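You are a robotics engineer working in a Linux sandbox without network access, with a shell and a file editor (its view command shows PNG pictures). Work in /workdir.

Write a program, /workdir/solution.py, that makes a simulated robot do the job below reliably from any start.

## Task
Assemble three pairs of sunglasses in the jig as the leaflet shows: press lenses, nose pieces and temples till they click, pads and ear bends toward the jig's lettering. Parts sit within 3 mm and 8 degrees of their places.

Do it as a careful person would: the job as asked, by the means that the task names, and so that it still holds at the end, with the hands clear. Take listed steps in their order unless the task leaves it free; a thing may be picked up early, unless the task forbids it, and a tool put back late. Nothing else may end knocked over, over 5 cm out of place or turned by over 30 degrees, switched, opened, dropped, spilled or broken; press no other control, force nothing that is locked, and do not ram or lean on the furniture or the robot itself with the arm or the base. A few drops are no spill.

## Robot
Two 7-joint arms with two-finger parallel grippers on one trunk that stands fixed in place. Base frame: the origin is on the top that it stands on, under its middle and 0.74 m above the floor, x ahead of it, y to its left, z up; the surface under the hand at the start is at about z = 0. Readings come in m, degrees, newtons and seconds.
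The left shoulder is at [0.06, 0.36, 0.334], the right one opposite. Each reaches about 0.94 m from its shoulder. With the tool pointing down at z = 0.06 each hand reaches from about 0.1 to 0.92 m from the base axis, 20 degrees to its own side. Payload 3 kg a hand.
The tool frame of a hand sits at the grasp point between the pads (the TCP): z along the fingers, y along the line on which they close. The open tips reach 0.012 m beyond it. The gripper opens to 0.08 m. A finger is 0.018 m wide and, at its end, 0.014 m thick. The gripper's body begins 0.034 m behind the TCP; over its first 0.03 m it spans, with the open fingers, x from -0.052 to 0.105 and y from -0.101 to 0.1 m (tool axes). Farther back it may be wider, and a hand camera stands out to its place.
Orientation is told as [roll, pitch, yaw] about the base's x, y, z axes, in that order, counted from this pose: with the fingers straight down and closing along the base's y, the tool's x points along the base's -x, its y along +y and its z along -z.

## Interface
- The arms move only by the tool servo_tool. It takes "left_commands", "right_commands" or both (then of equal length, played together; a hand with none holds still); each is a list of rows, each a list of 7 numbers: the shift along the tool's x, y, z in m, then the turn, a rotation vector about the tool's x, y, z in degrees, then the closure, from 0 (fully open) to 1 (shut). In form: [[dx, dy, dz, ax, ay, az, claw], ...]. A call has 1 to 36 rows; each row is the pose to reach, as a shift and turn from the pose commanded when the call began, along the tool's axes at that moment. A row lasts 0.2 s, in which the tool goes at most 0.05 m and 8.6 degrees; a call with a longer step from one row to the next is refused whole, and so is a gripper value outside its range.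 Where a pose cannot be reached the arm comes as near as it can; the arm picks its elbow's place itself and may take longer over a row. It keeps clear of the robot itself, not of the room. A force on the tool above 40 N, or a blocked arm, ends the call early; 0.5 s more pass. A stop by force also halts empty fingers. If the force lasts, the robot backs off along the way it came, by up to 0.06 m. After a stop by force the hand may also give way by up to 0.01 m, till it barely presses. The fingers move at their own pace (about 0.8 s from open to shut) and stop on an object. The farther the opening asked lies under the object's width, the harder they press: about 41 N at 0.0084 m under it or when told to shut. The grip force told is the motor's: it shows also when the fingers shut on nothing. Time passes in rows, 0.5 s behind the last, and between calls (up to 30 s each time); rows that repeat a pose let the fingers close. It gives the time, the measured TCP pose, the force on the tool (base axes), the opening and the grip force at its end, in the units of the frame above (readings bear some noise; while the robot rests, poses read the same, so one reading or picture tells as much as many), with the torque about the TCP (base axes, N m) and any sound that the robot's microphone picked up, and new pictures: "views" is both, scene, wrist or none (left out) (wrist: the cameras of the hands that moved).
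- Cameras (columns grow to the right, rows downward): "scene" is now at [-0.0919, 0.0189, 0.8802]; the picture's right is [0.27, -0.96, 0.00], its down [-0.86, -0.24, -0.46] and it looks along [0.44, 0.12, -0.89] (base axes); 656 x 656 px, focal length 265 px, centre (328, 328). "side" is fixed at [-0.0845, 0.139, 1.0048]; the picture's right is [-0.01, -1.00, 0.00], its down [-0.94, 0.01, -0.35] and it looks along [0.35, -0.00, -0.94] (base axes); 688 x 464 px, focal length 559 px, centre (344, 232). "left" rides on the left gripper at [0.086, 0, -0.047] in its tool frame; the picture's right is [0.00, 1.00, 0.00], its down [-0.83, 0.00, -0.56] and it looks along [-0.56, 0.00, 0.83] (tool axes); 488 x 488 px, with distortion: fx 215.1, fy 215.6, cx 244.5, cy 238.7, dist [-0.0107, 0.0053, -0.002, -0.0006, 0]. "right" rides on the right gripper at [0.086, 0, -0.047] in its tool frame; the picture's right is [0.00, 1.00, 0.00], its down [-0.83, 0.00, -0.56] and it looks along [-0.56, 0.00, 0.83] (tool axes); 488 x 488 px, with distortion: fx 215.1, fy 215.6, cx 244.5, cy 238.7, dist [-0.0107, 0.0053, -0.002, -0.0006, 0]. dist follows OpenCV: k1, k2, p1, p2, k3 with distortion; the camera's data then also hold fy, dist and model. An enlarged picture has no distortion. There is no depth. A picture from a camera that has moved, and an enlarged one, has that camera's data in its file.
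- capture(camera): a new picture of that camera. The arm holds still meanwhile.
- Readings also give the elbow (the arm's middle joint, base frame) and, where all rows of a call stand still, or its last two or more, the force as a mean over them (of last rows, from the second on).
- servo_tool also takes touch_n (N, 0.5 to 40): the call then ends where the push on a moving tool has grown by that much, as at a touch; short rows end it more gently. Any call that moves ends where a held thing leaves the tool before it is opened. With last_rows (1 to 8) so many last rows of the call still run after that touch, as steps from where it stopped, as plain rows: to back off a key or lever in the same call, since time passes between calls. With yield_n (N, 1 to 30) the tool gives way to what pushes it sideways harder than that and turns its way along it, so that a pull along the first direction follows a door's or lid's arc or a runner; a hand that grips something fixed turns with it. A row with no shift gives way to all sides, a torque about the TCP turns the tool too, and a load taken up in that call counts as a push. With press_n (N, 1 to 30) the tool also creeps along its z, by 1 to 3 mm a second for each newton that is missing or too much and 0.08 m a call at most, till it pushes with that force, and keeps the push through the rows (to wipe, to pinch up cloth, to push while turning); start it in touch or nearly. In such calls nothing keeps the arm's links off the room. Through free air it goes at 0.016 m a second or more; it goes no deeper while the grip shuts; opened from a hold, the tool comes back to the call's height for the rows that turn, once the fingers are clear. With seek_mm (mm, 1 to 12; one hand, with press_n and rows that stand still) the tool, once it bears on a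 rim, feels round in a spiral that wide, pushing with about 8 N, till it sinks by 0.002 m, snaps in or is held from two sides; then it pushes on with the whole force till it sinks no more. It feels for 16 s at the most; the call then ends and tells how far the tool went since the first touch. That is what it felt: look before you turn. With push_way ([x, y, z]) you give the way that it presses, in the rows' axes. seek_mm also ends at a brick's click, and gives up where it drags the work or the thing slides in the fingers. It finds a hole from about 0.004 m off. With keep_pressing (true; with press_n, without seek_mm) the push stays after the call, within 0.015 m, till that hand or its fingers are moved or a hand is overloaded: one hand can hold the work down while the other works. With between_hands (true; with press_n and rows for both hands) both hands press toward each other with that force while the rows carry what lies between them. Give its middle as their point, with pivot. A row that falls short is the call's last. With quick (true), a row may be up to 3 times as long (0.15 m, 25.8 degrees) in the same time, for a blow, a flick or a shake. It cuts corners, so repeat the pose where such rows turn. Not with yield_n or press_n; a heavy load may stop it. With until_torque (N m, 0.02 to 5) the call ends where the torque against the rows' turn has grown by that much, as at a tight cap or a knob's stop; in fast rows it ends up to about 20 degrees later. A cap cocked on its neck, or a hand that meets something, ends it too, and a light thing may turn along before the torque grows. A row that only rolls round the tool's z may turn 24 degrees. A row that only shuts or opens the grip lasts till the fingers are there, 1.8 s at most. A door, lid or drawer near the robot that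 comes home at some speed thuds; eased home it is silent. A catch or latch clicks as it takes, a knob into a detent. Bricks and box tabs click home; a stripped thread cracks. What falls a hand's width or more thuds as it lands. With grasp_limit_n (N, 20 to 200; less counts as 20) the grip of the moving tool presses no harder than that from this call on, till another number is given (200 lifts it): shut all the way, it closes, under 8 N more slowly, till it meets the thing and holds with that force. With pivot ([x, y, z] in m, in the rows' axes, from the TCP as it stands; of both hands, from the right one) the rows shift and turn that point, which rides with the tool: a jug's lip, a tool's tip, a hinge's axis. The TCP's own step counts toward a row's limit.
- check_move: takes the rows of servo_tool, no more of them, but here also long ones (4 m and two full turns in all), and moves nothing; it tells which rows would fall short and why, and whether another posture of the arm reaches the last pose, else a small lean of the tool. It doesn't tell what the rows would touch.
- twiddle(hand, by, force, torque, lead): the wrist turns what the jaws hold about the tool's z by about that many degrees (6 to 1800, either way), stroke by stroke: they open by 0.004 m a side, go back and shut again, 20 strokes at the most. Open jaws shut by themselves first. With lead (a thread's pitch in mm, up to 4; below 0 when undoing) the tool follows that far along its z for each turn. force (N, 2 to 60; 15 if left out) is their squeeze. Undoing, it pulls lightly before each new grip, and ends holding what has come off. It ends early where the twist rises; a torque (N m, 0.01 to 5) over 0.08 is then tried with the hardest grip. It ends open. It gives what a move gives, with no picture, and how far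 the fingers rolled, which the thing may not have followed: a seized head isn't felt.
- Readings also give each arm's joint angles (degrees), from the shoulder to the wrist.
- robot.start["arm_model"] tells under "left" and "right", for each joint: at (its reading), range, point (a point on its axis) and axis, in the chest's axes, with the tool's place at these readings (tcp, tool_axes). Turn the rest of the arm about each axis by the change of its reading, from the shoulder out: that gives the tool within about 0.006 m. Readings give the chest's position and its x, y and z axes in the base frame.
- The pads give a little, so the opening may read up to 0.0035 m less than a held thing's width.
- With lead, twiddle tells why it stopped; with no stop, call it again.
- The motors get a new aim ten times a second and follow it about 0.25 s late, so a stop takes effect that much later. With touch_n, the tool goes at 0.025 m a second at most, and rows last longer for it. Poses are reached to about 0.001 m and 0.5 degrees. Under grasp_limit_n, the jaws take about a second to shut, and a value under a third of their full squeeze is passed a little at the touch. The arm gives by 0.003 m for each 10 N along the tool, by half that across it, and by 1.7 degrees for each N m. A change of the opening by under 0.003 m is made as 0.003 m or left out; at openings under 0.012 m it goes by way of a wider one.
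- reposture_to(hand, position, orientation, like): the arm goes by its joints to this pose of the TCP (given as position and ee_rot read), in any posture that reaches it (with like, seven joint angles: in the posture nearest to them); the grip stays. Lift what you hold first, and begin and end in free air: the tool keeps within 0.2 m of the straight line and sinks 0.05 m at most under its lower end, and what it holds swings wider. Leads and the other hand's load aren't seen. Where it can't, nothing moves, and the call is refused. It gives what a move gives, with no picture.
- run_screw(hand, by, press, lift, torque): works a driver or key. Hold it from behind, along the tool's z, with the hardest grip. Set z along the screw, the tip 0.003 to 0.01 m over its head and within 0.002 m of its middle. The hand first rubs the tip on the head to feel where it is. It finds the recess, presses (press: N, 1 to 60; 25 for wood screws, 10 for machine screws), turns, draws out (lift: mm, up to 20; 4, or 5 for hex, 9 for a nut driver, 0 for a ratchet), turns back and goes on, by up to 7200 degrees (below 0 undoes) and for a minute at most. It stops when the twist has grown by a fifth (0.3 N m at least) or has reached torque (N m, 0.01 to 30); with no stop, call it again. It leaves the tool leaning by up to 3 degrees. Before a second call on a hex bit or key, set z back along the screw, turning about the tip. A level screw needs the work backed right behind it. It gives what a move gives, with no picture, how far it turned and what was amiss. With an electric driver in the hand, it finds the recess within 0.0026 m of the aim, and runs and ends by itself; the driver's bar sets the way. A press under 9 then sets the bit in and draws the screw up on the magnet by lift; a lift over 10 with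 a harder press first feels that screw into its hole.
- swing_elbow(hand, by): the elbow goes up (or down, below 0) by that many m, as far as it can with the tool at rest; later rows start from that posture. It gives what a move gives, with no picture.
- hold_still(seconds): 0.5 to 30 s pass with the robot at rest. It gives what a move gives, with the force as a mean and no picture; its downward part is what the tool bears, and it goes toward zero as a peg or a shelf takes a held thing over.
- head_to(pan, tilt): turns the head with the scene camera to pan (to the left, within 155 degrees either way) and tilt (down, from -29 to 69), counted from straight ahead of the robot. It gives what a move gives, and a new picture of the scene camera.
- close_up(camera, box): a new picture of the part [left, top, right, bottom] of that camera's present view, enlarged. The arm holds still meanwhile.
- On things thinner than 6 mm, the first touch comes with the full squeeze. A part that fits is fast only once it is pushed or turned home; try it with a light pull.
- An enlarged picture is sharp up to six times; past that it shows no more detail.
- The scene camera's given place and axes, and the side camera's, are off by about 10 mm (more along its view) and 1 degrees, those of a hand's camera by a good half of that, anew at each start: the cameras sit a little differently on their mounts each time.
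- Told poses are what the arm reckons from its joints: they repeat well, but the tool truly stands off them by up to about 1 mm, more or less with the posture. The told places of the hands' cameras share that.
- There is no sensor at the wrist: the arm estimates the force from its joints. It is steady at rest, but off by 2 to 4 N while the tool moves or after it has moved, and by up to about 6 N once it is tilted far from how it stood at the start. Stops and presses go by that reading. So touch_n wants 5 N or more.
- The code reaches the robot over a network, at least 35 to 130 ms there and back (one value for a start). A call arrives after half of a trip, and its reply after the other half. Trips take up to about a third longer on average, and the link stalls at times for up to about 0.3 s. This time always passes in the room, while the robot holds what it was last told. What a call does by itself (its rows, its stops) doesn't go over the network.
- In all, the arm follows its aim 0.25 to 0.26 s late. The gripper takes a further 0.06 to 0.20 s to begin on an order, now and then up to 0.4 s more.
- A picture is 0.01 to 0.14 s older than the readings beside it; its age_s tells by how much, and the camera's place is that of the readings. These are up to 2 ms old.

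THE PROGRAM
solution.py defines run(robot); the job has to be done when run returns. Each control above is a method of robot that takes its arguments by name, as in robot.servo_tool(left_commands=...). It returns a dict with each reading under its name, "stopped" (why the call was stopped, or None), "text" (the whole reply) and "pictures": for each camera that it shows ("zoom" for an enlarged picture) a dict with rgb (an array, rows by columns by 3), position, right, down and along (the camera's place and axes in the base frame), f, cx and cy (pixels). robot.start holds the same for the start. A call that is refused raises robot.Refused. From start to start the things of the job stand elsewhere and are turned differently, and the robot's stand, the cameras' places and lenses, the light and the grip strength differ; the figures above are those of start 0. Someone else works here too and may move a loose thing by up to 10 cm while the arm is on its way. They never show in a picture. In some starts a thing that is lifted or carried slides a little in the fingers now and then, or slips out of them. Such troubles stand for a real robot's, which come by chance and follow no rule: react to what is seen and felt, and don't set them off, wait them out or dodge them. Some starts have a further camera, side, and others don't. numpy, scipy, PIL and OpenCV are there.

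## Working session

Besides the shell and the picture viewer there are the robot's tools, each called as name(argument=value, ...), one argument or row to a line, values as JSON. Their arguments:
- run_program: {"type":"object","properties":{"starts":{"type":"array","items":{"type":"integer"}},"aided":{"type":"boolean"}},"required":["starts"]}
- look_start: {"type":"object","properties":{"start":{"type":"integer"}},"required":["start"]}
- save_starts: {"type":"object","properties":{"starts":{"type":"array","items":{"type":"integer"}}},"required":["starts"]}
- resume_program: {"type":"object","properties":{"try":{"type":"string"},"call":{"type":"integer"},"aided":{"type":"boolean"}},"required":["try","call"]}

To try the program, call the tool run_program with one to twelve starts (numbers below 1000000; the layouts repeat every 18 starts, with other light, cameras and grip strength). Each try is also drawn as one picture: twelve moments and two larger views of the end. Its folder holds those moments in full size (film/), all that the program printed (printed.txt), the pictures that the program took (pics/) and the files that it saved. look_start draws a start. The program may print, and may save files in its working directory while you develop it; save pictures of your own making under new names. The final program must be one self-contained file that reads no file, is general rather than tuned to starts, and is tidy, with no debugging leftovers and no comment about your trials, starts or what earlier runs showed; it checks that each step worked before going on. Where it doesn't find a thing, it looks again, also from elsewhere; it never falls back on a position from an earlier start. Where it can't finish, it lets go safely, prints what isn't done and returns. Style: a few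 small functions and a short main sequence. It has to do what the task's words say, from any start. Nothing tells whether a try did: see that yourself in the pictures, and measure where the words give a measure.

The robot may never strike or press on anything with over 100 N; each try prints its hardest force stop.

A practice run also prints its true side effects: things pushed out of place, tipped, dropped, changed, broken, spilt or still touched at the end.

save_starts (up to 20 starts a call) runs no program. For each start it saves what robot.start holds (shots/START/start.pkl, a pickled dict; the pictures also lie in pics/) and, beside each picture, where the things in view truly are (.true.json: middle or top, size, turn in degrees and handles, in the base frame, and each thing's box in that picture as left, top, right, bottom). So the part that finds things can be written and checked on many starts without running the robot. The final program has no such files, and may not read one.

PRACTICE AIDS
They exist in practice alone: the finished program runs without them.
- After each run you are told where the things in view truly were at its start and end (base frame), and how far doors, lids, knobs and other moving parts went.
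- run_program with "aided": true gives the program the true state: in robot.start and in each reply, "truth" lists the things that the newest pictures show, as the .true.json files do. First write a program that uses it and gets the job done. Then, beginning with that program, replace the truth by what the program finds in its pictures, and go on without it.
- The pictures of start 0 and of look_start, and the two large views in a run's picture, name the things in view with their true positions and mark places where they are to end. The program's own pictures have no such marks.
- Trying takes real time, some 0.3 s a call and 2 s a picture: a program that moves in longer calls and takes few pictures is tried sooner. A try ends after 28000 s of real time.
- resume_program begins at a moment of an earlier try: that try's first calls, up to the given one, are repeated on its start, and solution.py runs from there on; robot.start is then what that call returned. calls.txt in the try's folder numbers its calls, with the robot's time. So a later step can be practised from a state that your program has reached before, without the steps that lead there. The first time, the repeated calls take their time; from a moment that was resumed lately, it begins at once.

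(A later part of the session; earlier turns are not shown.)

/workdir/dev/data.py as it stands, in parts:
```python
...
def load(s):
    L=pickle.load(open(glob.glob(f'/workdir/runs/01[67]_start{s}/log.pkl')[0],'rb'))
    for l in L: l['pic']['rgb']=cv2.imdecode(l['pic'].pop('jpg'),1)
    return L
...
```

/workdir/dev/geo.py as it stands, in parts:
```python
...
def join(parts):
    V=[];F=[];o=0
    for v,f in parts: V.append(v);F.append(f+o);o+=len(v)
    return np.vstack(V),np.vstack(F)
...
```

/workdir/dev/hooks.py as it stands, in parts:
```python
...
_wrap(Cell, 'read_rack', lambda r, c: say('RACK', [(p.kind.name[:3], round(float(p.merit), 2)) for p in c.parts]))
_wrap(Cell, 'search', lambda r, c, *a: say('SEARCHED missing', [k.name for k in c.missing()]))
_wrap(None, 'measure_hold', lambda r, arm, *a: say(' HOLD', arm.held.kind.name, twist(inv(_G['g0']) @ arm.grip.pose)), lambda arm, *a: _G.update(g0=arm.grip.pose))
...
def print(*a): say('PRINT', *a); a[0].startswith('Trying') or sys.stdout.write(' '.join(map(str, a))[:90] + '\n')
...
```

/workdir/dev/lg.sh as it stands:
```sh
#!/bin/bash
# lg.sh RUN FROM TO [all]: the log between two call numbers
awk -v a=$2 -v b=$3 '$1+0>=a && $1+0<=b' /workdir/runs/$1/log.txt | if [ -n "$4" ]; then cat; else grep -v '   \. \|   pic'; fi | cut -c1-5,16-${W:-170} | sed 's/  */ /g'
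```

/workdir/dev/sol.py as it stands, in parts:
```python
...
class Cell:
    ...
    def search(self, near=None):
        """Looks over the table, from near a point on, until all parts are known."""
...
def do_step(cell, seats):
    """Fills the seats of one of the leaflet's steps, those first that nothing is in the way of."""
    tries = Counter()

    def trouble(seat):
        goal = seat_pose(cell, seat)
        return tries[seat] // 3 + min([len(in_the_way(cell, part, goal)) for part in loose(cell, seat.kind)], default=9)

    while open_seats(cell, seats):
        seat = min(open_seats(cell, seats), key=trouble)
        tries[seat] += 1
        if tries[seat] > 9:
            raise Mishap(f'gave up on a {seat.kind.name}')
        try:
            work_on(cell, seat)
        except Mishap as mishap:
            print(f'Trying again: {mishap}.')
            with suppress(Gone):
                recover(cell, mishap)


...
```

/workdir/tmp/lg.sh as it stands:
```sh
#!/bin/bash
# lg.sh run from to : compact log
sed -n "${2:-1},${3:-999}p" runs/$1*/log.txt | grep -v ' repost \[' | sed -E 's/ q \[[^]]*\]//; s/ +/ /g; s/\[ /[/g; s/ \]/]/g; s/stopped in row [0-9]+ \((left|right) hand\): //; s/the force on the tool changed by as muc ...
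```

```bash
cd /workdir && cat > dev/sum.sh <<'E'
#!/bin/bash
# sum.sh RUN [FROM [TO]]: one-line-per-job summary
awk -v a=${2:-0} -v b=${3:-99999} '$1+0>=a && $1+0<=b' /workdir/runs/$1/log.txt | python3 -c "
import sys,re
o=''
for l in sys.stdin:
    w=l.split(None,3)
    if len(w)<4: continue
    t=w[3].strip()
    if t.startswith('WORK'): o+='\n%s %s:'%(w[0],' '.join(t.split()[1:3]))
    elif t.startswith('plan'):
        m=re.search(r'(left|right) cost (\S+)',t); o+=' '+(m[1][0].upper()+m[2] if m else 'noplan')
    elif t.startswith('ASIDE'): o+=' aside(%s)'%t[6:]
    elif t.startswith('GAP'): o+=' g'+t.split()[-1]
    elif t.startswith('PRESSED'): o+=' P'+t.split()[-1][0]
    elif t.startswith('DONE'): o+=' ok'
    elif t.startswith('PRINT'): o+=' [%s]'%t[6:].replace('Trying again: ','')[:55]
    elif t.startswith('SEARCHED'): o+=' S'+t[17:]
    elif t.startswith('REFUSED'): o+=' REF'
    elif 'STOP' in t and ('40 N' in t or 'block' in t or 'force' in t and 'touch' not in t): o+=' !%s'%w[0]
    elif t.startswith('Traceback'): o+=' CRASH'
import os
L=o.split('\n')
if not os.environ.get('ALL'): L=[l for l in L if not re.fullmatch(r'\d+ [a-z ]+: [LR][\d.]+ g-?[\d.]+( PT)? ok',l)]
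print('\n'.join(L))"
E
chmod +x dev/sum.sh; for s in 18 19 20 21 22 24 28 35; do echo "== $s"; dev/sum.sh 024_start$s; done; grep -h STOP runs/024_start35/log.txt | sed 's/.*STOP//' | cut -c1-60 | sed 's/[0-9.]\+/N/g' | sort | uniq -c
```

```text
== 18
 S[]
239 blue lens: L0.2 g2.9 !278 PT ok
280 brown lens: L0.0 g3.9 !315 PT ok
351 green lens: L0.0 [a green lens slipped out of the fingers.] S[]
374 green lens: noplan aside(green lens) noplan [a green lens cannot be gripped where it lies.]
380 green lens: noplan aside(green lens) noplan [a green lens cannot be gripped where it lies.]
386 green lens: L0.0 g4.3 !418 PT ok
419 green lens: noplan aside(green lens) noplan [a green lens cannot be gripped where it lies.]
424 green lens: noplan aside(green lens) noplan [a green lens cannot be gripped where it lies.]
430 green lens: noplan aside(green lens) noplan [a green lens cannot be gripped where it lies.]
435 green lens: noplan aside(green lens) noplan [a green lens cannot be gripped where it lies.]
441 green lens: noplan aside(green lens) noplan [a green lens cannot be gripped where it lies.]
447 green lens: noplan aside(green lens) noplan [a green lens cannot be gripped where it lies.] [Stopped: gave up on a green lens.] [Not done: green lens of the black pair, nose piece of t]
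== 19
 S[]
119 cream front: L3.8 REF REF REF g4.3 g1.9 ok
301 brown lens: L0.0 g4.1 !329 PT ok
589 red temple: R0.2 REF g0.7 ok
641 black temple: R0.2 g5.0 g3.4 ok
679 black temple: R0.2 g0.5 ok [All three pairs are assembled.]
== 20
 S[]
283 brown lens: L0.0 [a brown lens cannot be put down as it is held.] g-1.8
400 green lens: L0.0 g3.0 !433 PT ok
434 nose piece: [a nose piece is no longer where it was.] S[]
452 nose piece: noplan aside(nose piece) R4.2 g0.6
501 nose piece: noplan aside(nose piece) noplan [a nose piece cannot be gripped where it lies.]
507 nose piece: noplan aside(nose piece) noplan [a nose piece cannot be gripped where it lies.]
513 nose piece: [a nose piece is no longer where it was.] S[]
527 nose piece: [a nose piece is no longer where it was.] S[]
542 nose piece: [a nose piece is no longer where it was.] S[]
557 nose piece: [a nose piece is no longer where it was.] S[]
616 nose piece: noplan aside(nose piece) noplan [a nose piece cannot be gripped where it lies.]
622 nose piece: noplan aside(nose piece) noplan [a nose piece cannot be gripped where it lies.]
629 nose piece: noplan aside(nose piece) noplan [a nose piece cannot be gripped where it lies.]
636 nose piece: noplan aside(nose piece) noplan [a nose piece cannot be gripped where it lies.]
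643 nose piece: noplan aside(nose piece) noplan [a nose piece cannot be gripped where it lies.]
650 nose piece: noplan aside(nose piece) noplan [a nose piece cannot be gripped where it lies.] [Stopped: gave up on a nose piece.] [Not done: nose piece of the black pair, cream temple of]
== 21
 S[]
107 red front: R0.0 g-0.2 !131 ok
321 green lens: R0.0 g4.5 !357 PT ok
396 nose piece: R0.0 REF REF REF [the right arm found no way.] g0.4
683 black temple: R0.5 g7.6 g1.4 ok [All three pairs are assembled.]
== 22
 S[]
122 cream front: aside(red front) L0.0 g0.2
173 red front: aside(nose piece) L1.5 g0.4
360 brown lens: L0.0 [a brown lens cannot be put down as it is held.] g-2.0
415 green lens: L0.0 g4.8 !444 PF !454 PT ok
636 red temple: noplan aside(red temple) noplan [a red temple cannot be gripped where it lies.]
637 red temple: noplan aside(red temple) noplan [a red temple cannot be gripped where it lies.]
665 red temple: noplan aside(red temple) R0.2 REF REF g1.4
718 black temple: R0.2 g10.1 g2.3 ok
755 black temple: R0.5 g1.0 ok [All three pairs are assembled.]
== 24
 S[]
150 cream front: L0.0 [a cream front is no longer where it was.] S[]
263 blue lens: REF L0.0 g4.1 PT ok
406 green lens: REF noplan aside(nose piece) L0.0 g0.9
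439 green lens: noplan aside(green lens) L0.0 g0.2
464 green lens: noplan aside(green lens) L0.0 g1.1
494 green lens: noplan aside(green lens) L0.0 g1.4
515 green lens: noplan aside(green lens) L0.0 g0.5
536 green lens: noplan aside(green lens) L0.0 g-0.3
557 green lens: noplan aside(green lens) L4.5 g-0.5
581 green lens: noplan aside(green lens) L0.0 g0.9
601 green lens: noplan aside(green lens) L0.0 g0.8
628 green lens: noplan aside(green lens) L0.0 g0.8
649 green lens: noplan aside(green lens) L4.2 g1.4
675 green lens: noplan aside(green lens) L0.0 g-0.3
700 green lens: noplan aside(green lens) L0.0 g0.9
722 green lens: noplan aside(green lens) L0.2 g0.9
746 green lens: noplan aside(green lens) L0.0 g0.2
771 green lens: noplan aside(green lens) L0.0 g0.8
795 green lens: noplan aside(green lens) L0.0 [the fingers missed a green lens.]
809 green lens: noplan aside(green lens) L0.5 g0.9 [Stopped: gave up on a green lens.] [Not done: green lens of the black pair, green lens of t]
== 28
 S[]
205 black front: aside(nose piece) L0.0 g0.7
295 blue lens: noplan aside(blue lens) L0.0 g1.0
320 blue lens: noplan aside(blue lens) L2.2 g0.7
346 blue lens: noplan aside(blue lens) L4.5 g1.4
509 blue lens: noplan aside(blue lens) L4.4 g0.6
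534 blue lens: noplan aside(blue lens) L4.1 g0.5
555 blue lens: noplan aside(blue lens) L4.1 g0.9
576 blue lens: noplan aside(blue lens) L4.4 g2.4
600 blue lens: noplan aside(blue lens) L4.3 g1.8
626 blue lens: noplan aside(blue lens) L5.3 g0.3 [Stopped: gave up on a blue lens.] [Not done: blue lens of the cream pair, nose piece of th]
== 35
 S[]
187 red front: aside(nose piece) R0.0 g-0.5
328 brown lens: R0.0 g3.4 !357 PT ok
469 nose piece: noplan aside(nose piece) R3.6 g-0.2
491 nose piece: R0.0 g0.0 !525 PF !537 PF [a nose piece did not click.]
539 nose piece: !547 !548 PF !555 PF [a nose piece did not click.]
589 nose piece: R0.0 g-0.3 !616 PF PF [a nose piece did not click.]
632 nose piece: !647 PF !658 PF [a nose piece did not click.]
660 nose piece: R0.0 g0.2 !695 PF !706 PF [a nose piece did not click.]
708 nose piece: PF !739 PF [a nose piece did not click.]
741 nose piece: R0.5 g0.3 !770 PF PF [a nose piece did not click.]
787 nose piece: !803 PF !815 PF [a nose piece did not click.] [Stopped: gave up on a nose piece.] [Not done: nose piece of the red pair, cream temple of t]
     37  l changed by as much as was asked; the commanded pose now l
     17  ol passed its limit at N N (the readings are from after th
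```

```bash
cd /workdir && W=230 dev/lg.sh 024_start18 351 378 all | grep -v "   pic\| pic " | cut -c1-200
```

```text
 351 . servo l [366.3 52.1 72.1] [ 0 0 -90] F [-1 1 0] w0.0 
 351 PRESSED brown lens True
 351 DONE brown lens [ 1.1 31.6 15.3][ 0.1 0. -0.4]
 351 WORK green lens black (0, -33, 2.6)
 352 . repos l [ 361.2 -104.3 107.6] [ 0 0 -90] F [-1 0 -1] w0.0 q[ 58 22 -1 127 1 32 -34] 
 353 . repos l [ 293.7 -248.2 154.9] [ 0 0 -90] F [-1 1 0] w0.0 q[ 66 30 3 104 -2 47 -20] 
 355 . repos l [ 301. -232. 141.8] [ 0 0 -135] F [-2 0 1] w0.0 q[ 64 29 4 107 -3 44 -66] 
 356 . repos l [ 307.9 -214.3 130.5] [ 0 0 180] F [0 1 0] w0.0 q[ 68 28 -2 110 1 41 -114] 
 357 sight green lens [89, 90] 0.61 0.61 0.61 0.60 0.60 0.60 0.60 0.60 0.60 0.60 0.59 0.59 0.59 0.32 0.28 0.25 0.22 0.18 0.18 0.17 0.17 0.15 [ -71.4 -233.1 24. ][ -0.9 -1.6 179.3] TRUE d[ 1. -0.8 0.3]
 357 plan green lens left cost 0.0 open 50 pick [ -71.1 -233.3 35.5][ -1.6 0.9 -90.7] put [ 73.5 -33.1 32.1][ 0. -0. -90.3]
 358 . repos l [ 301.3 -214. 102.6] [ -1 0 -135] F [-1 0 0] w0.0 q[ 66 31 1 110 0 39 -68] 
 359 . repos l [ 294.1 -212.8 75.2] [ -2 1 -90] F [-2 0 0] w0.0 q[ 67 34 0 110 2 37 -24] 
 360 . servo l [ 294. -212.9 75.3] [ -2 1 -90] F [-1 0 0] w50.0 
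 361 fit green lens [91] [ -71.8 -233. 23.8][ -0.9 -0.7 179.8] d [ 0.3 -0.1 -0.2 -0. 0.8 0.4] sup 0.93
 362 . servo l [ 293.8 -212.9 75.3] [ -1 1 -90] F [-2 1 1] w50.0 
 363 . servo l {'touch_n': 8} [ 293.9 -213.1 53.7] [ -1 1 -90] F [0 2 0] w50.0 
 364 . servo l {'touch_n': 6} [ 293.7 -212.9 35.5] [ -1 1 -90] F [-2 1 1] w50.0 
 365 . servo l {'grasp_limit_n': 22} [ 293.6 -212.9 35.5] [ -1 1 -90] F [-2 1 1] w36.7 
 366 . servo l [ 293.6 -212.9 75.6] [ -1 1 -90] F [-2 0 -1] w36.7 
 367 . repos l [435.6 -20.3 72.5] [ 0 -1 -90] F [-2 0 -2] w22.0 q[ 43 24 2 130 0 26 -45] stopped (left hand): the held thing left the tool; the commanded pose is now the measured one STOP stopped (lef
 367 PRINT Trying again: a green lens slipped out of the fingers.
 368 . servo l [435.1 -21. 92.3] [ 0 -1 -90] F [-1 0 -1] w0.0 
 369 . repos l [468. -35.7 325.1] [ 0 0 -90] F [ 0 1 -1] w0.0 q[ 41 4 3 115 0 61 -46] 
 370 sight green lens [92] 0.42 0.38 0.37 0.37 0.35 0.34 0.33 0.28 0.28 0.28 0.27 0.27 0.25 0.23 0.23 0.23 0.19 0.15 0.14 0.13 [ 74. -32.5 32. ][ 0.2 0.7 -1.9] TRUE d[ 3.2 7.9 12.3] tilt 15
 371 . repos l [441. -48.7 167.6] [ 0 0 -90] F [-1 0 0] w0.0 q[ 46 15 1 125 -1 40 -43] 
 373 . repos l [ 440.8 -118.3 123.9] [ 0 34 -90] F [-1 1 1] w0.0 q[ 57 43 0 85 -18 82 -26] 
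 374 sight green lens [93, 94] 0.56 0.53 0.51 0.50 0.49 0.48 0.48 0.47 0.46 0.45 0.44 0.43 0.42 0.41 0.41 0.40 0.39 0.39 0.37 0.35 0.33 0.22 [ 72. -34.5 8.8][12.9 -2.7 -0.8] TRUE d[ 1.2 5.9 -10.9] til
 374 SEARCHED missing []
 374 WORK green lens black (0, -33, 2.6)
 375 . repos l [438.5 -95.3 128. ] [ -3 16 -93] F [-2 1 0] w0.0 q[ 51 30 2 105 -10 60 -34] 
 376 . repos l [438.5 -50.4 144.4] [ 0 0 -90] F [0 0 1] w0.0 q[ 46 18 2 126 -1 36 -42] 
 378 . repos l [ 438.7 -120.1 100.8] [ 0 34 -90] F [-1 2 0] w0.0 q[ 58 45 0 85 -18 80 -25] 
```

```bash
cd /workdir && cat tmp/v.py; python tmp/v.py 024_start18 93 94 95 96; grep "sight green" runs/024_start18/log.txt | tail -9 | sed 's/ 0\.[0-9][0-9]\( 0\.[0-9][0-9]\)* / /' | cut -c1-170
```

```text
import sys; sys.path.insert(0,'/workdir/dev')
from tools import *
r=sys.argv[1]; ids=list(map(int,sys.argv[2:])); sc=1 if len(ids)<=6 else .7
mont([annotated(r,i,sc) for i in ids],min(len(ids),3 if len(ids)<=6 else 4),labels=ids)
 379   653  125   sight green lens [95, 96] [ 73.6 -34.9   8.2][12.1 -3.1  1.2] TRUE d[  2.8   5.5 -11.5] tilt 15
 385   666  132   sight green lens [97, 98] [ 73.  -37.   13.2][26.4  0.4 -0.4] TRUE d[ 2.2  3.3 -6.5] tilt 15
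 391   679  139   sight green lens [99, 100] [ -72.3 -169.4   23.8][-0.4  0.3  0.9] TRUE d[ 1.1 -0.1  0.1] tilt 0
 423   733  144   sight green lens [104, 105] [ 74.5 -34.8   8. ][11.9 -0.6  0.8] TRUE d[  2.7   6.5 -11.6] tilt 16
 429   746  152   sight green lens [106, 107] [ 74.3 -35.1   8.4][11.7 -0.1  0.3] TRUE d[  2.5   6.2 -11.3] tilt 16
 434   759  159   sight green lens [108, 109] [ 74.5 -34.9   8. ][11.6  0.2  1.2] TRUE d[  2.7   6.5 -11.6] tilt 16
 440   772  166   sight green lens [110, 111] [ 74.6 -35.    8.2][11.4 -0.3  0.8] TRUE d[  2.8   6.4 -11.4] tilt 16
 446   786  173   sight green lens [112, 113] [ 74.3 -34.9   8.3][11.8 -0.2  0.8] TRUE d[  2.5   6.5 -11.4] tilt 16
 452   798  180   sight green lens [114, 115] [ 74.4 -34.9   7.9][11.5 -0.1  0.8] TRUE d[  2.6   6.5 -11.7] tilt 16
```

View /workdir/tmp/a.png

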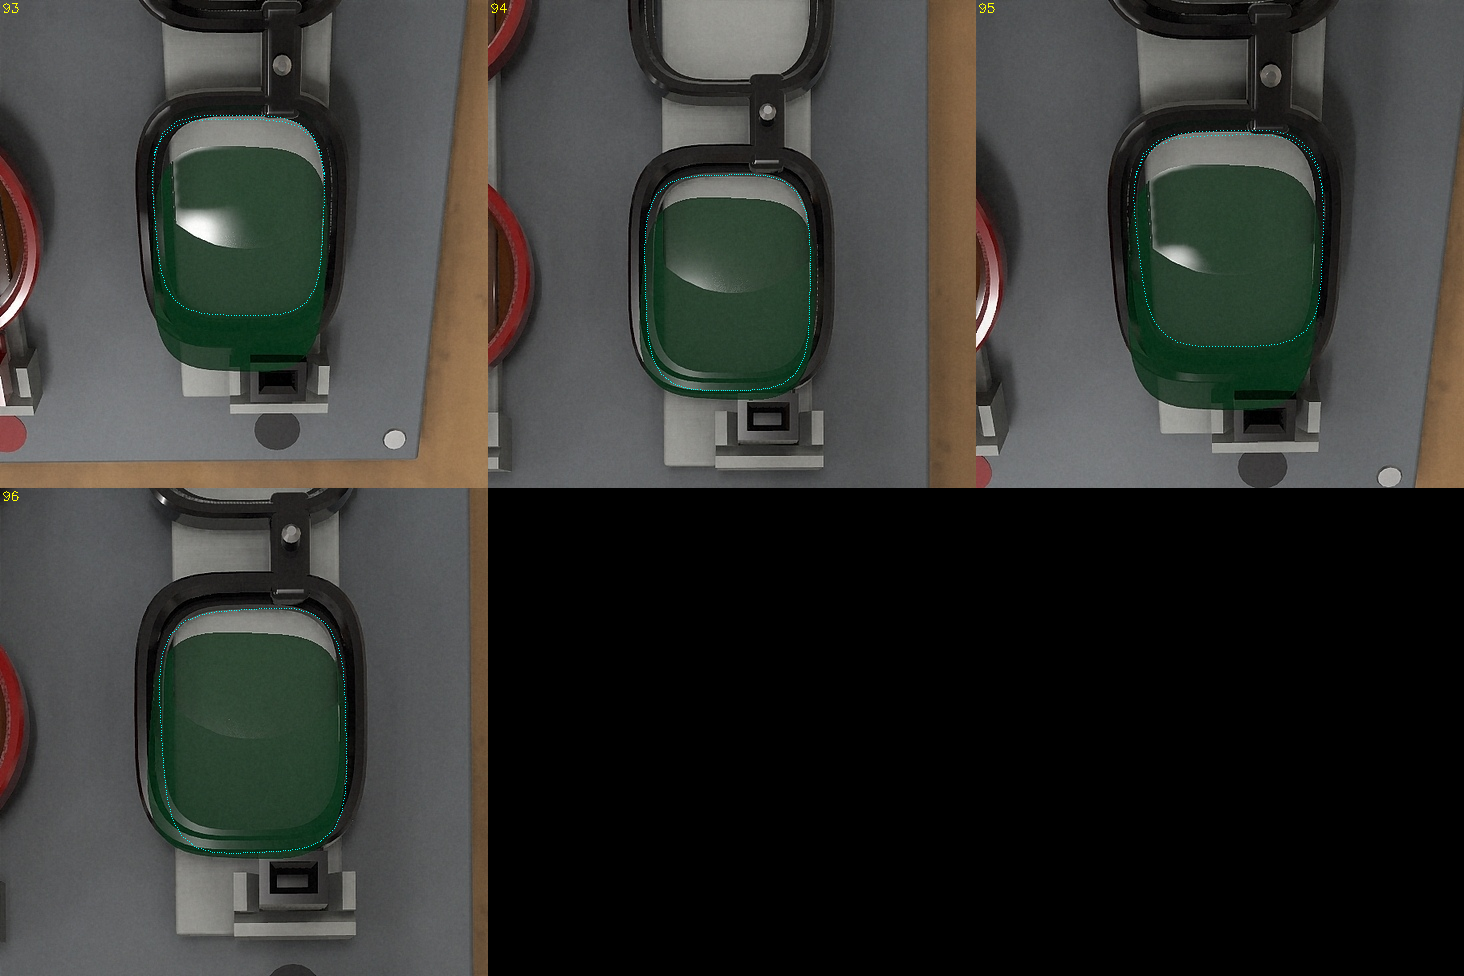

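```bash
cd /workdir && python3 - <<'E'
import re,glob,numpy as np
np.set_printoptions(suppress=True,precision=1,linewidth=200)
H={}
for f in sorted(glob.glob('runs/024*/log.txt')):
    for l in open(f):
        m=re.search(r'HOLD (.*?) \[(.*)\]',l)
        if m: H.setdefault(m[1] if 'lens' in m[1] else m[1].split()[-1],[]).append((f[14:16],l.split()[0],np.array(m[2].split(),float)))
for k,v in H.items():
    A=np.array([x[2] for x in v]); print(k,len(v),'med',np.median(A,0),'mad',np.median(np.abs(A-np.median(A,0)),0)*1.5)
    for s,n,a in v:
        if np.abs(a[:3]).max()>2.2 or np.abs(a[3:]).max()>4: print('    ',s,n,a)
E
W=190 dev/lg.sh 024_start20 288 318 all | grep -v "   pic\| pic " | cut -c1-150
```

```text
front 26 med [-0.1  0.   0.2  0.   0.1  0. ] mad [0.4 0.4 0.4 0.2 0.3 0.2]
blue lens 18 med [ 0.   0.   0.1 -0.1  0.1  0.2] mad [0.4 0.7 0.3 0.2 0.3 0.3]
     18 260 [ 0.2 -0.5 -0.  -0.4  7.1 -0.5]
brown lens 16 med [-0.2  0.1 -0.2  0.1  0.1  0.1] mad [0.5 0.3 0.4 0.2 0.6 0.5]
green lens 27 med [ 0.   0.2 -0.1 -0.1  0.4  0. ] mad [0.3 0.3 0.3 0.3 0.5 0.3]
     19 413 [ 0.4 -0.2 -2.4  0.5  0.3 -0.1]
piece 22 med [ 0.2  0.2 -0.2 -0.1 -0.9  0.2] mad [0.5 0.7 0.5 0.6 1.6 1.5]
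     35 757 [-0.1  0.6 -0.2 -0.2  0.1  4.3]
temple 22 med [-0.4  0.1  0.9  0.1 -0.2  0.3] mad [1.8 0.3 0.8 0.2 0.6 0.3]
     19 608 [-2.3 -0.2  1.   0.4  0.1  1.4]
     19 660 [-2.4  0.1  0.4  0.3  0.1  1.2]
     19 672 [-3.  -0.1  3.   0.1  0.3  0.1]
     21 627 [ 0.1  0.2  2.4 -0.  -0.3  0.1]
     21 676 [ 0.1 -0.2  2.7  0.1 -0.3  0.3]
     22 710 [ 2.7  0.4 -1.1  0.1 -1.5  0.5]
     22 738 [ 5.3  0.4  3.6 -0.2 -0.7 -0.2]
     22 750 [-3.5 -0.1 -0.4  0.1  0.3  0.3]
 288 sight brown lens [79, 80] 0.83 0.83 0.83 0.83 0.82 0.82 0.82 0.82 0.82 0.82 0.82 0.57 0.52 0.36 0.35 0.25 0.25 0.25 0.17 0.16 0.07 0.04 [ 66.6 -1
 288 plan brown lens left cost 0.0 open 57 pick [ 66.6 -167. 34.5][ 0.1 -0.3 -70.8] put [ 0.5 -32.5 32.1][ 0. -0. -90.]
 289 . repos l [ 431.3 -247. 75.4] [ 0 0 -71] F [-1 1 2] w0.0 q[ 58 47 1 86 -1 46 -12] 
 290 . servo l [ 431. -247. 75.1] [ 0 0 -71] F [-1 1 2] w56.8 
 291 fit brown lens [81] [ 66.5 -166.7 23. ][-0.1 -0.2 -1.6] d [-0.1 0.4 0. 0.1 0. -0.7] sup 0.91
 292 . servo l [ 431.1 -247. 75.1] [ 0 0 -72] F [-1 1 2] w56.8 
 293 . servo l {'touch_n': 8} [ 431. -247. 53.5] [ 0 0 -72] F [-1 0 1] w56.8 
 294 . servo l {'touch_n': 6} [ 431.1 -246.9 34.7] [ 0 0 -72] F [1 0 2] w56.8 
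 295 . servo l {'grasp_limit_n': 22} [ 431.2 -247. 34.7] [ 0 0 -72] F [1 0 2] w43.8 
 296 . servo l [ 430.7 -246.5 74.9] [ 0 0 -72] F [ 0 0 -2] w43.8 
 297 . repos l [ 364.4 -112.6 72.5] [ 0 0 -90] F [ 1 -1 1] w43.8 q[ 56 27 2 124 -2 29 -31] 
 297 PRINT Trying again: a brown lens cannot be put down as it is held.
 298 . servo l [ 364.9 -112.4 92.7] [ 0 0 -90] F [ 0 0 -1] w43.8 
 299 . repos l [ 431.2 -247. 75.2] [ 0 0 -71] F [-1 1 0] w43.8 q[ 59 47 -1 87 1 46 -13] 
 300 . servo l [ 431.3 -246.8 75.3] [ 0 0 -72] F [-1 1 1] w43.8 
 301 . servo l {'touch_n': 8} [ 431. -246.8 52.7] [ 0 0 -72] F [-1 0 1] w43.8 
 302 . servo l {'touch_n': 6} [ 431.5 -246.9 34.9] [ 0 0 -72] F [0 0 1] w43.8 
 302 GAP brown lens -1.8
 303 . servo l [ 431.5 -246.9 34.9] [ 0 0 -72] F [0 1 1] w56.8 
 304 . servo l [ 431.2 -247.1 75. ] [ 0 0 -72] F [ 0 1 -2] w56.8 
 304 WORK brown lens red (0, -33, 2.6)
 305 . repos l [ 431.3 -276.6 154.6] [ 0 0 -90] F [0 0 0] w56.8 q[ 58 45 2 78 -2 57 -30] 
 307 . repos l [ 396.7 -213.7 120.9] [ 0 -15 -45] F [ 2 -1 0] w56.8 q[ 61 31 -1 112 -9 22 22] 
 308 sight brown lens [82, 83] 0.81 0.81 0.80 0.80 0.80 0.80 0.80 0.79 0.79 0.72 0.71 0.61 0.56 0.35 0.35 0.26 0.25 0.24 0.18 0.16 0.08 0.03 [ 66.7 -1
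 308 plan brown lens left cost 0.0 open 57 pick [ 66.7 -167. 34.2][ -0.2 -0.4 -51.6] put [ 0.5 -32.5 32.1][ 0. -0. -90.]
 309 . repos l [ 430.8 -247.1 74.4] [ 0 0 -52] F [0 1 1] w56.8 q[58 47 1 87 -1 46 8] 
 310 fit brown lens [84] [ 66.7 -166.5 22.6][-0.3 -0.1 -2.1] d [-0.1 0.6 -0. 0.1 0. -0.5] sup 0.96
 311 . servo l [ 430.9 -245.8 74.6] [ 0 0 -52] F [0 0 1] w56.8 
 312 . servo l {'touch_n': 8} [ 431.1 -246.1 53.1] [ 0 0 -52] F [ 1 -1 2] w56.8 
 313 . servo l {'touch_n': 6} [ 431.2 -246.7 35.1] [ 0 0 -52] F [ 0 -1 2] w56.8 
 314 . servo l {'grasp_limit_n': 22} [ 431.2 -246.7 35.1] [ 0 0 -52] F [ 0 -1 2] w43.8 
 315 . servo l [ 431. -246.5 74.6] [ 0 0 -52] F [ 0 0 -1] w43.8 
 316 . repos l [ 364.8 -112.5 73.2] [ 0 0 -90] F [ 0 -2 -1] w43.8 q[ 56 27 1 124 -1 29 -32] 
 317 . repos l [ 364.9 -112.6 73.2] [ 0 0 -90] F [ 0 -1 -1] w43.8 q[ 56 27 1 124 -1 29 -32] 
 318 fit red front [85] [ 1.5 0.8 12.6][-0. 0. -0.] d [ 0.9 0.3 -0.4 -0. 0. -0.1] sup 0.62
```

```bash
cd /workdir && python3 -c "
import pickle;s=pickle.load(open('runs/024_start21/start.pkl','rb'));print(s['arm_model']['left']['range'])"; for a in "19 641 679" "21 683 722" "22 718 755"; do set -- $a; echo == $1; W=170 dev/lg.sh 024_start$1 $2 $3 | grep -v "DONE\|WORK" ; done
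```

```text
[[-164.0, 164.0], [-99.0, 99.0], [-164.0, 164.0], [6.0, 174.0], [-164.0, 164.0], [-33.0, 179.0], [-209.0, 119.0]]
== 19
 641 plan black temple right cost 0.2 open 22 pick [-20.4 345.2 119.1][ 0.3 -6.5 90.5] put [ 76.8 -66.8 137.2][ 0. -10. -180.]
 644 fit black temple [129] [-21.2 336.5 12.8][ -0.6 -3.7 -89. ] d [-1.4 -0.3 0.1 -0.2 -0.2 0.5] sup 0.72
 654 fit black front [130] [72.4 0.4 12.6][-0.1 0. -0. ] d [ 0.1 0.7 -0.4 -0.1 0. -0. ] sup 0.51
 659 fit black front [131] [72.6 2.6 12.1][-0.3 0.1 0.1] d [ 0.3 2.1 -0.6 -0.2 0.1 0.1] sup 0.44
 660 fit black temple [132, 131] [ 82.8 -67.5 71. ][-0.2 -0.1 1.2] d [ 2.2 -0. -0. -0.1 0.1 1.2] sup 0.57
 660 fit black temple [132, 131] [ 82.6 -67.6 73.7][-0.3 -0. 1.6] d [ 2.1 -0.1 2.7 -0.2 0.2 1.5] sup 0.45
 660 HOLD black temple [-2.4 0.1 0.4 0.3 0.1 1.2]
 663 GAP black temple 5.0
 666 fit black front [133] [72.5 0.2 12.8][-0. -0. -0.1] d [ 0.2 0.4 -0.2 -0. -0. -0.1] sup 0.49
 671 fit black front [134] [72.9 2.8 12.8][ 0. -0. -0.4] d [ 0.4 2.6 -0. 0. -0. -0.3] sup 0.52
 672 fit black temple [135, 134] [ 83.6 -67.8 69.4][-0.4 0.1 0.4] d [ 3.1 -0.4 -0.7 -0.1 0.2 0.2] sup 0.41
 672 fit black temple [135, 134] [ 83.5 -67.7 72.4][-0.4 0.2 0.3] d [ 2.9 -0.3 2.3 -0.1 0.3 0.1] sup 0.41
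 672 HOLD black temple [-3. -0.1 3. 0.1 0.3 0.1]
 675 GAP black temple 3.4
 679 plan black temple right cost 0.2 open 22 pick [ 19.6 344.3 118.9][-0.4 -6.7 89.2] put [ 76.8 66.2 137.2][ 0. -10. -180.]
== 21
 683 plan black temple right cost 0.5 open 22 pick [ 20.2 349. 125. ][-0. 2.9 90.2] put [ 72.2 67. 143.4][ 0. -0. 180.]
 686 fit black temple [130] [ 20.2 337. 12.4][ -0.2 -2.7 -89.8] d [-1.7 -0.1 -0.1 -0.2 0.2 -0. ] sup 0.81
 695 fit black front [131] [74.4 1.5 12.8][ 0.1 -0. -0.3] d [ 2.2 1.1 -0.2 0.1 -0. -0.3] sup 0.36
 700 fit black front [132] [74.2 1.6 12.4][ 0. 0. -0.9] d [-0.2 0. -0.4 -0.1 0. -0.7] sup 0.39
 701 fit black temple [133, 132] [82.9 66.5 71.9][-0.3 -1.1 0.6] d [ 2.6 0.3 1.5 -0.1 -1. 0.5] sup 0.69
 701 fit black temple [133, 132] [83.1 66.5 72.2][-0.3 -0.8 0.6] d [ 2.8 0.3 1.8 -0.1 -0.7 0.6] sup 0.68
 701 HOLD black temple [-0.7 0.5 1.3 0.1 -1. 0.5]
 704 GAP black temple 7.6
 707 fit black front [134] [73.7 0.8 12.6][0. 0. 0.3] d [ 1.5 0.3 -0.4 0. 0. 0.3] sup 0.39
 712 fit black front [135] [73.2 -0.2 12.7][-0.1 -0.1 0.5] d [-0.5 -1. 0.1 -0.1 -0.2 0.2] sup 0.49
 713 fit black temple [136, 135] [82.2 65.9 69.5][-0.3 0.2 0.2] d [ 1.6 -0.2 -0.8 -0. 0.3 0.1] sup 0.55
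 713 fit black temple [136, 135] [82.2 65.9 69.4][-0.3 0.2 0.2] d [ 1.7 -0.2 -0.9 -0. 0.3 0.2] sup 0.50
 713 HOLD black temple [-2.2 -0.1 -0.7 0. 0.3 0.1]
 716 GAP black temple 1.4
 720 PRINT All three pairs are assembled.
 722 END
== 22
 718 plan black temple right cost 0.2 open 22 pick [-19.4 344.1 118.9][ 0.4 -6.9 90.7] put [ 77.5 -66.8 137.2][ 0. -10. -179.9]
 721 fit black temple [144] [-19.2 335.2 11.8][ -0.2 -3. -89.9] d [-0.3 0.9 -0.6 0.2 0. -0.6] sup 0.81
 730 fit black front [145] [72.3 0.3 12.9][-0. 0. 0.] d [-0.5 0.6 -0.1 -0. 0. -0.1] sup 0.57
 737 fit black front [146] [72.8 1.8 12.9][0. 0.1 0.8] d [0.5 1.6 0.1 0. 0. 0.7] sup 0.35
 738 fit black temple [147, 146] [ 78.5 -66.2 71.3][0.2 0. 0.3] d [-2.4 0.7 1.1 0.1 0. 0.1] sup 0.57
 738 fit black temple [147, 146] [ 77.6 -66.1 74.7][ 0.3 -0.7 -0. ] d [-3.3 0.7 4.5 0.2 -0.7 -0.2] sup 0.64
 738 HOLD black temple [ 5.3 0.4 3.6 -0.2 -0.7 -0.2]
 741 GAP black temple 10.1
 744 fit black front [148] [72.4 0.2 12.7][-0. 0. 0.] d [-0.5 0.5 -0.3 -0. 0. -0.1] sup 0.57
 749 fit black front [149] [72.6 1.2 12.9][0. 0.2 0.9] d [0.3 1.1 0.2 0. 0.1 0.8] sup 0.45
 750 fit black temple [150, 149] [ 84. -66.6 69.4][0.1 0.2 0.3] d [ 2.9 -0.2 -1.1 -0.1 0.3 0.4] sup 0.66
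 750 fit black temple [150, 149] [ 84. -66.6 69.3][0.1 0.3 0.5] d [ 2.9 -0.2 -1.2 -0.1 0.3 0.5] sup 0.66
 750 HOLD black temple [-3.5 -0.1 -0.4 0.1 0.3 0.3]
 753 GAP black temple 2.3
 755 plan black temple right cost 0.5 open 22 pick [ 20.5 348.2 125.1][ 0.1 2.7 89.6] put [ 72.7 66.2 143.4][ 0. -0. -179.9]
```

```bash
cd /workdir && python tmp/v.py 024_start22 145 146 147 149 150 148; cp tmp/a.png tmp/b.png; python tmp/v.py 024_start21 131 132 133 127 128 129; W=150 dev/lg.sh 024_start22 722 742 all | grep " \. " | cut -c1-120
```

```text
 722 . servo r [345.5 364. 158.9] [ 0 -7 90] F [ 1 2 -2] w22.4 
 723 . servo r {'touch_n': 8} [345.2 364.1 136.2] [ 0 -7 90] F [-1 0 -1] w22.4 
 724 . servo r {'touch_n': 6} [345.1 364.1 118.6] [ 0 -7 90] F [ 1 0 -2] w22.4 
 725 . servo r {'grasp_limit_n': 200} [345.3 364. 118.6] [ 0 -7 90] F [ 0 0 -1] w4.6 
 726 . servo r [345. 363.9 159.1] [ 0 -7 90] F [ 1 2 -2] w4.6 
 727 . repos r [445.8 170.8 179. ] [ 1 -4 136] F [0 1 0] w4.6 q[ 54 29 -1 102 6 51 -87] 
 728 . repos r [442.3 -47.4 176.9] [ 0 -10 -180] F [ 0 2 -1] w4.6 q[ 34 8 3 132 8 48 -148] 
 729 . repos r [442.1 -46.9 177.3] [ 0 -10 -180] F [0 2 0] w4.6 q[ 34 8 3 132 8 48 -148] 
 731 . repos l [451.4 251.4 558.7] [ 0 -5 -15] F [ 0 1 -1] w21.7 q[ 15 -28 1 115 0 89 1] 
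 732 . repos l [440.8 128.9 396.2] [ 0 -10 -30] F [1 0 0] w21.7 q[ 31 -26 1 138 0 58 2] 
 733 . repos l [334.9 62.4 247.3] [ 0 -15 -45] F [1 1 0] w21.7 q[ 46 -24 1 162 -1 26 3] 
 735 . repos l [439.3 128. 395.6] [ 0 -10 -30] F [2 1 0] w21.7 q[ 30 -26 2 139 0 57 2] 
 736 . repos l [450. 250.5 557.8] [ 0 -5 -15] F [2 0 1] w21.7 q[ 15 -29 1 115 0 88 1] 
 737 . repos l [349. 360.2 700.7] [0 0 0] F [0 0 0] w21.7 q[ 0 -31 0 92 0 119 0] 
 739 . servo r [446.6 -46.6 177.7] [ 0 -11 -180] F [-2 2 1] w4.6 
 740 . servo r {'touch_n': 8} [446.4 -46.5 143.6] [ 0 -11 -180] F [ 0 1 -1] w4.6 
 741 . servo r {'touch_n': 6} [446.7 -46.4 138. ] [ 0 -11 -180] F [2 3 1] w4.6 STOP l changed by as much as was asked; t
 742 . servo r [446.1 -47.1 177.1] [ 0 -11 -180] F [-2 2 -2] w4.6 
```

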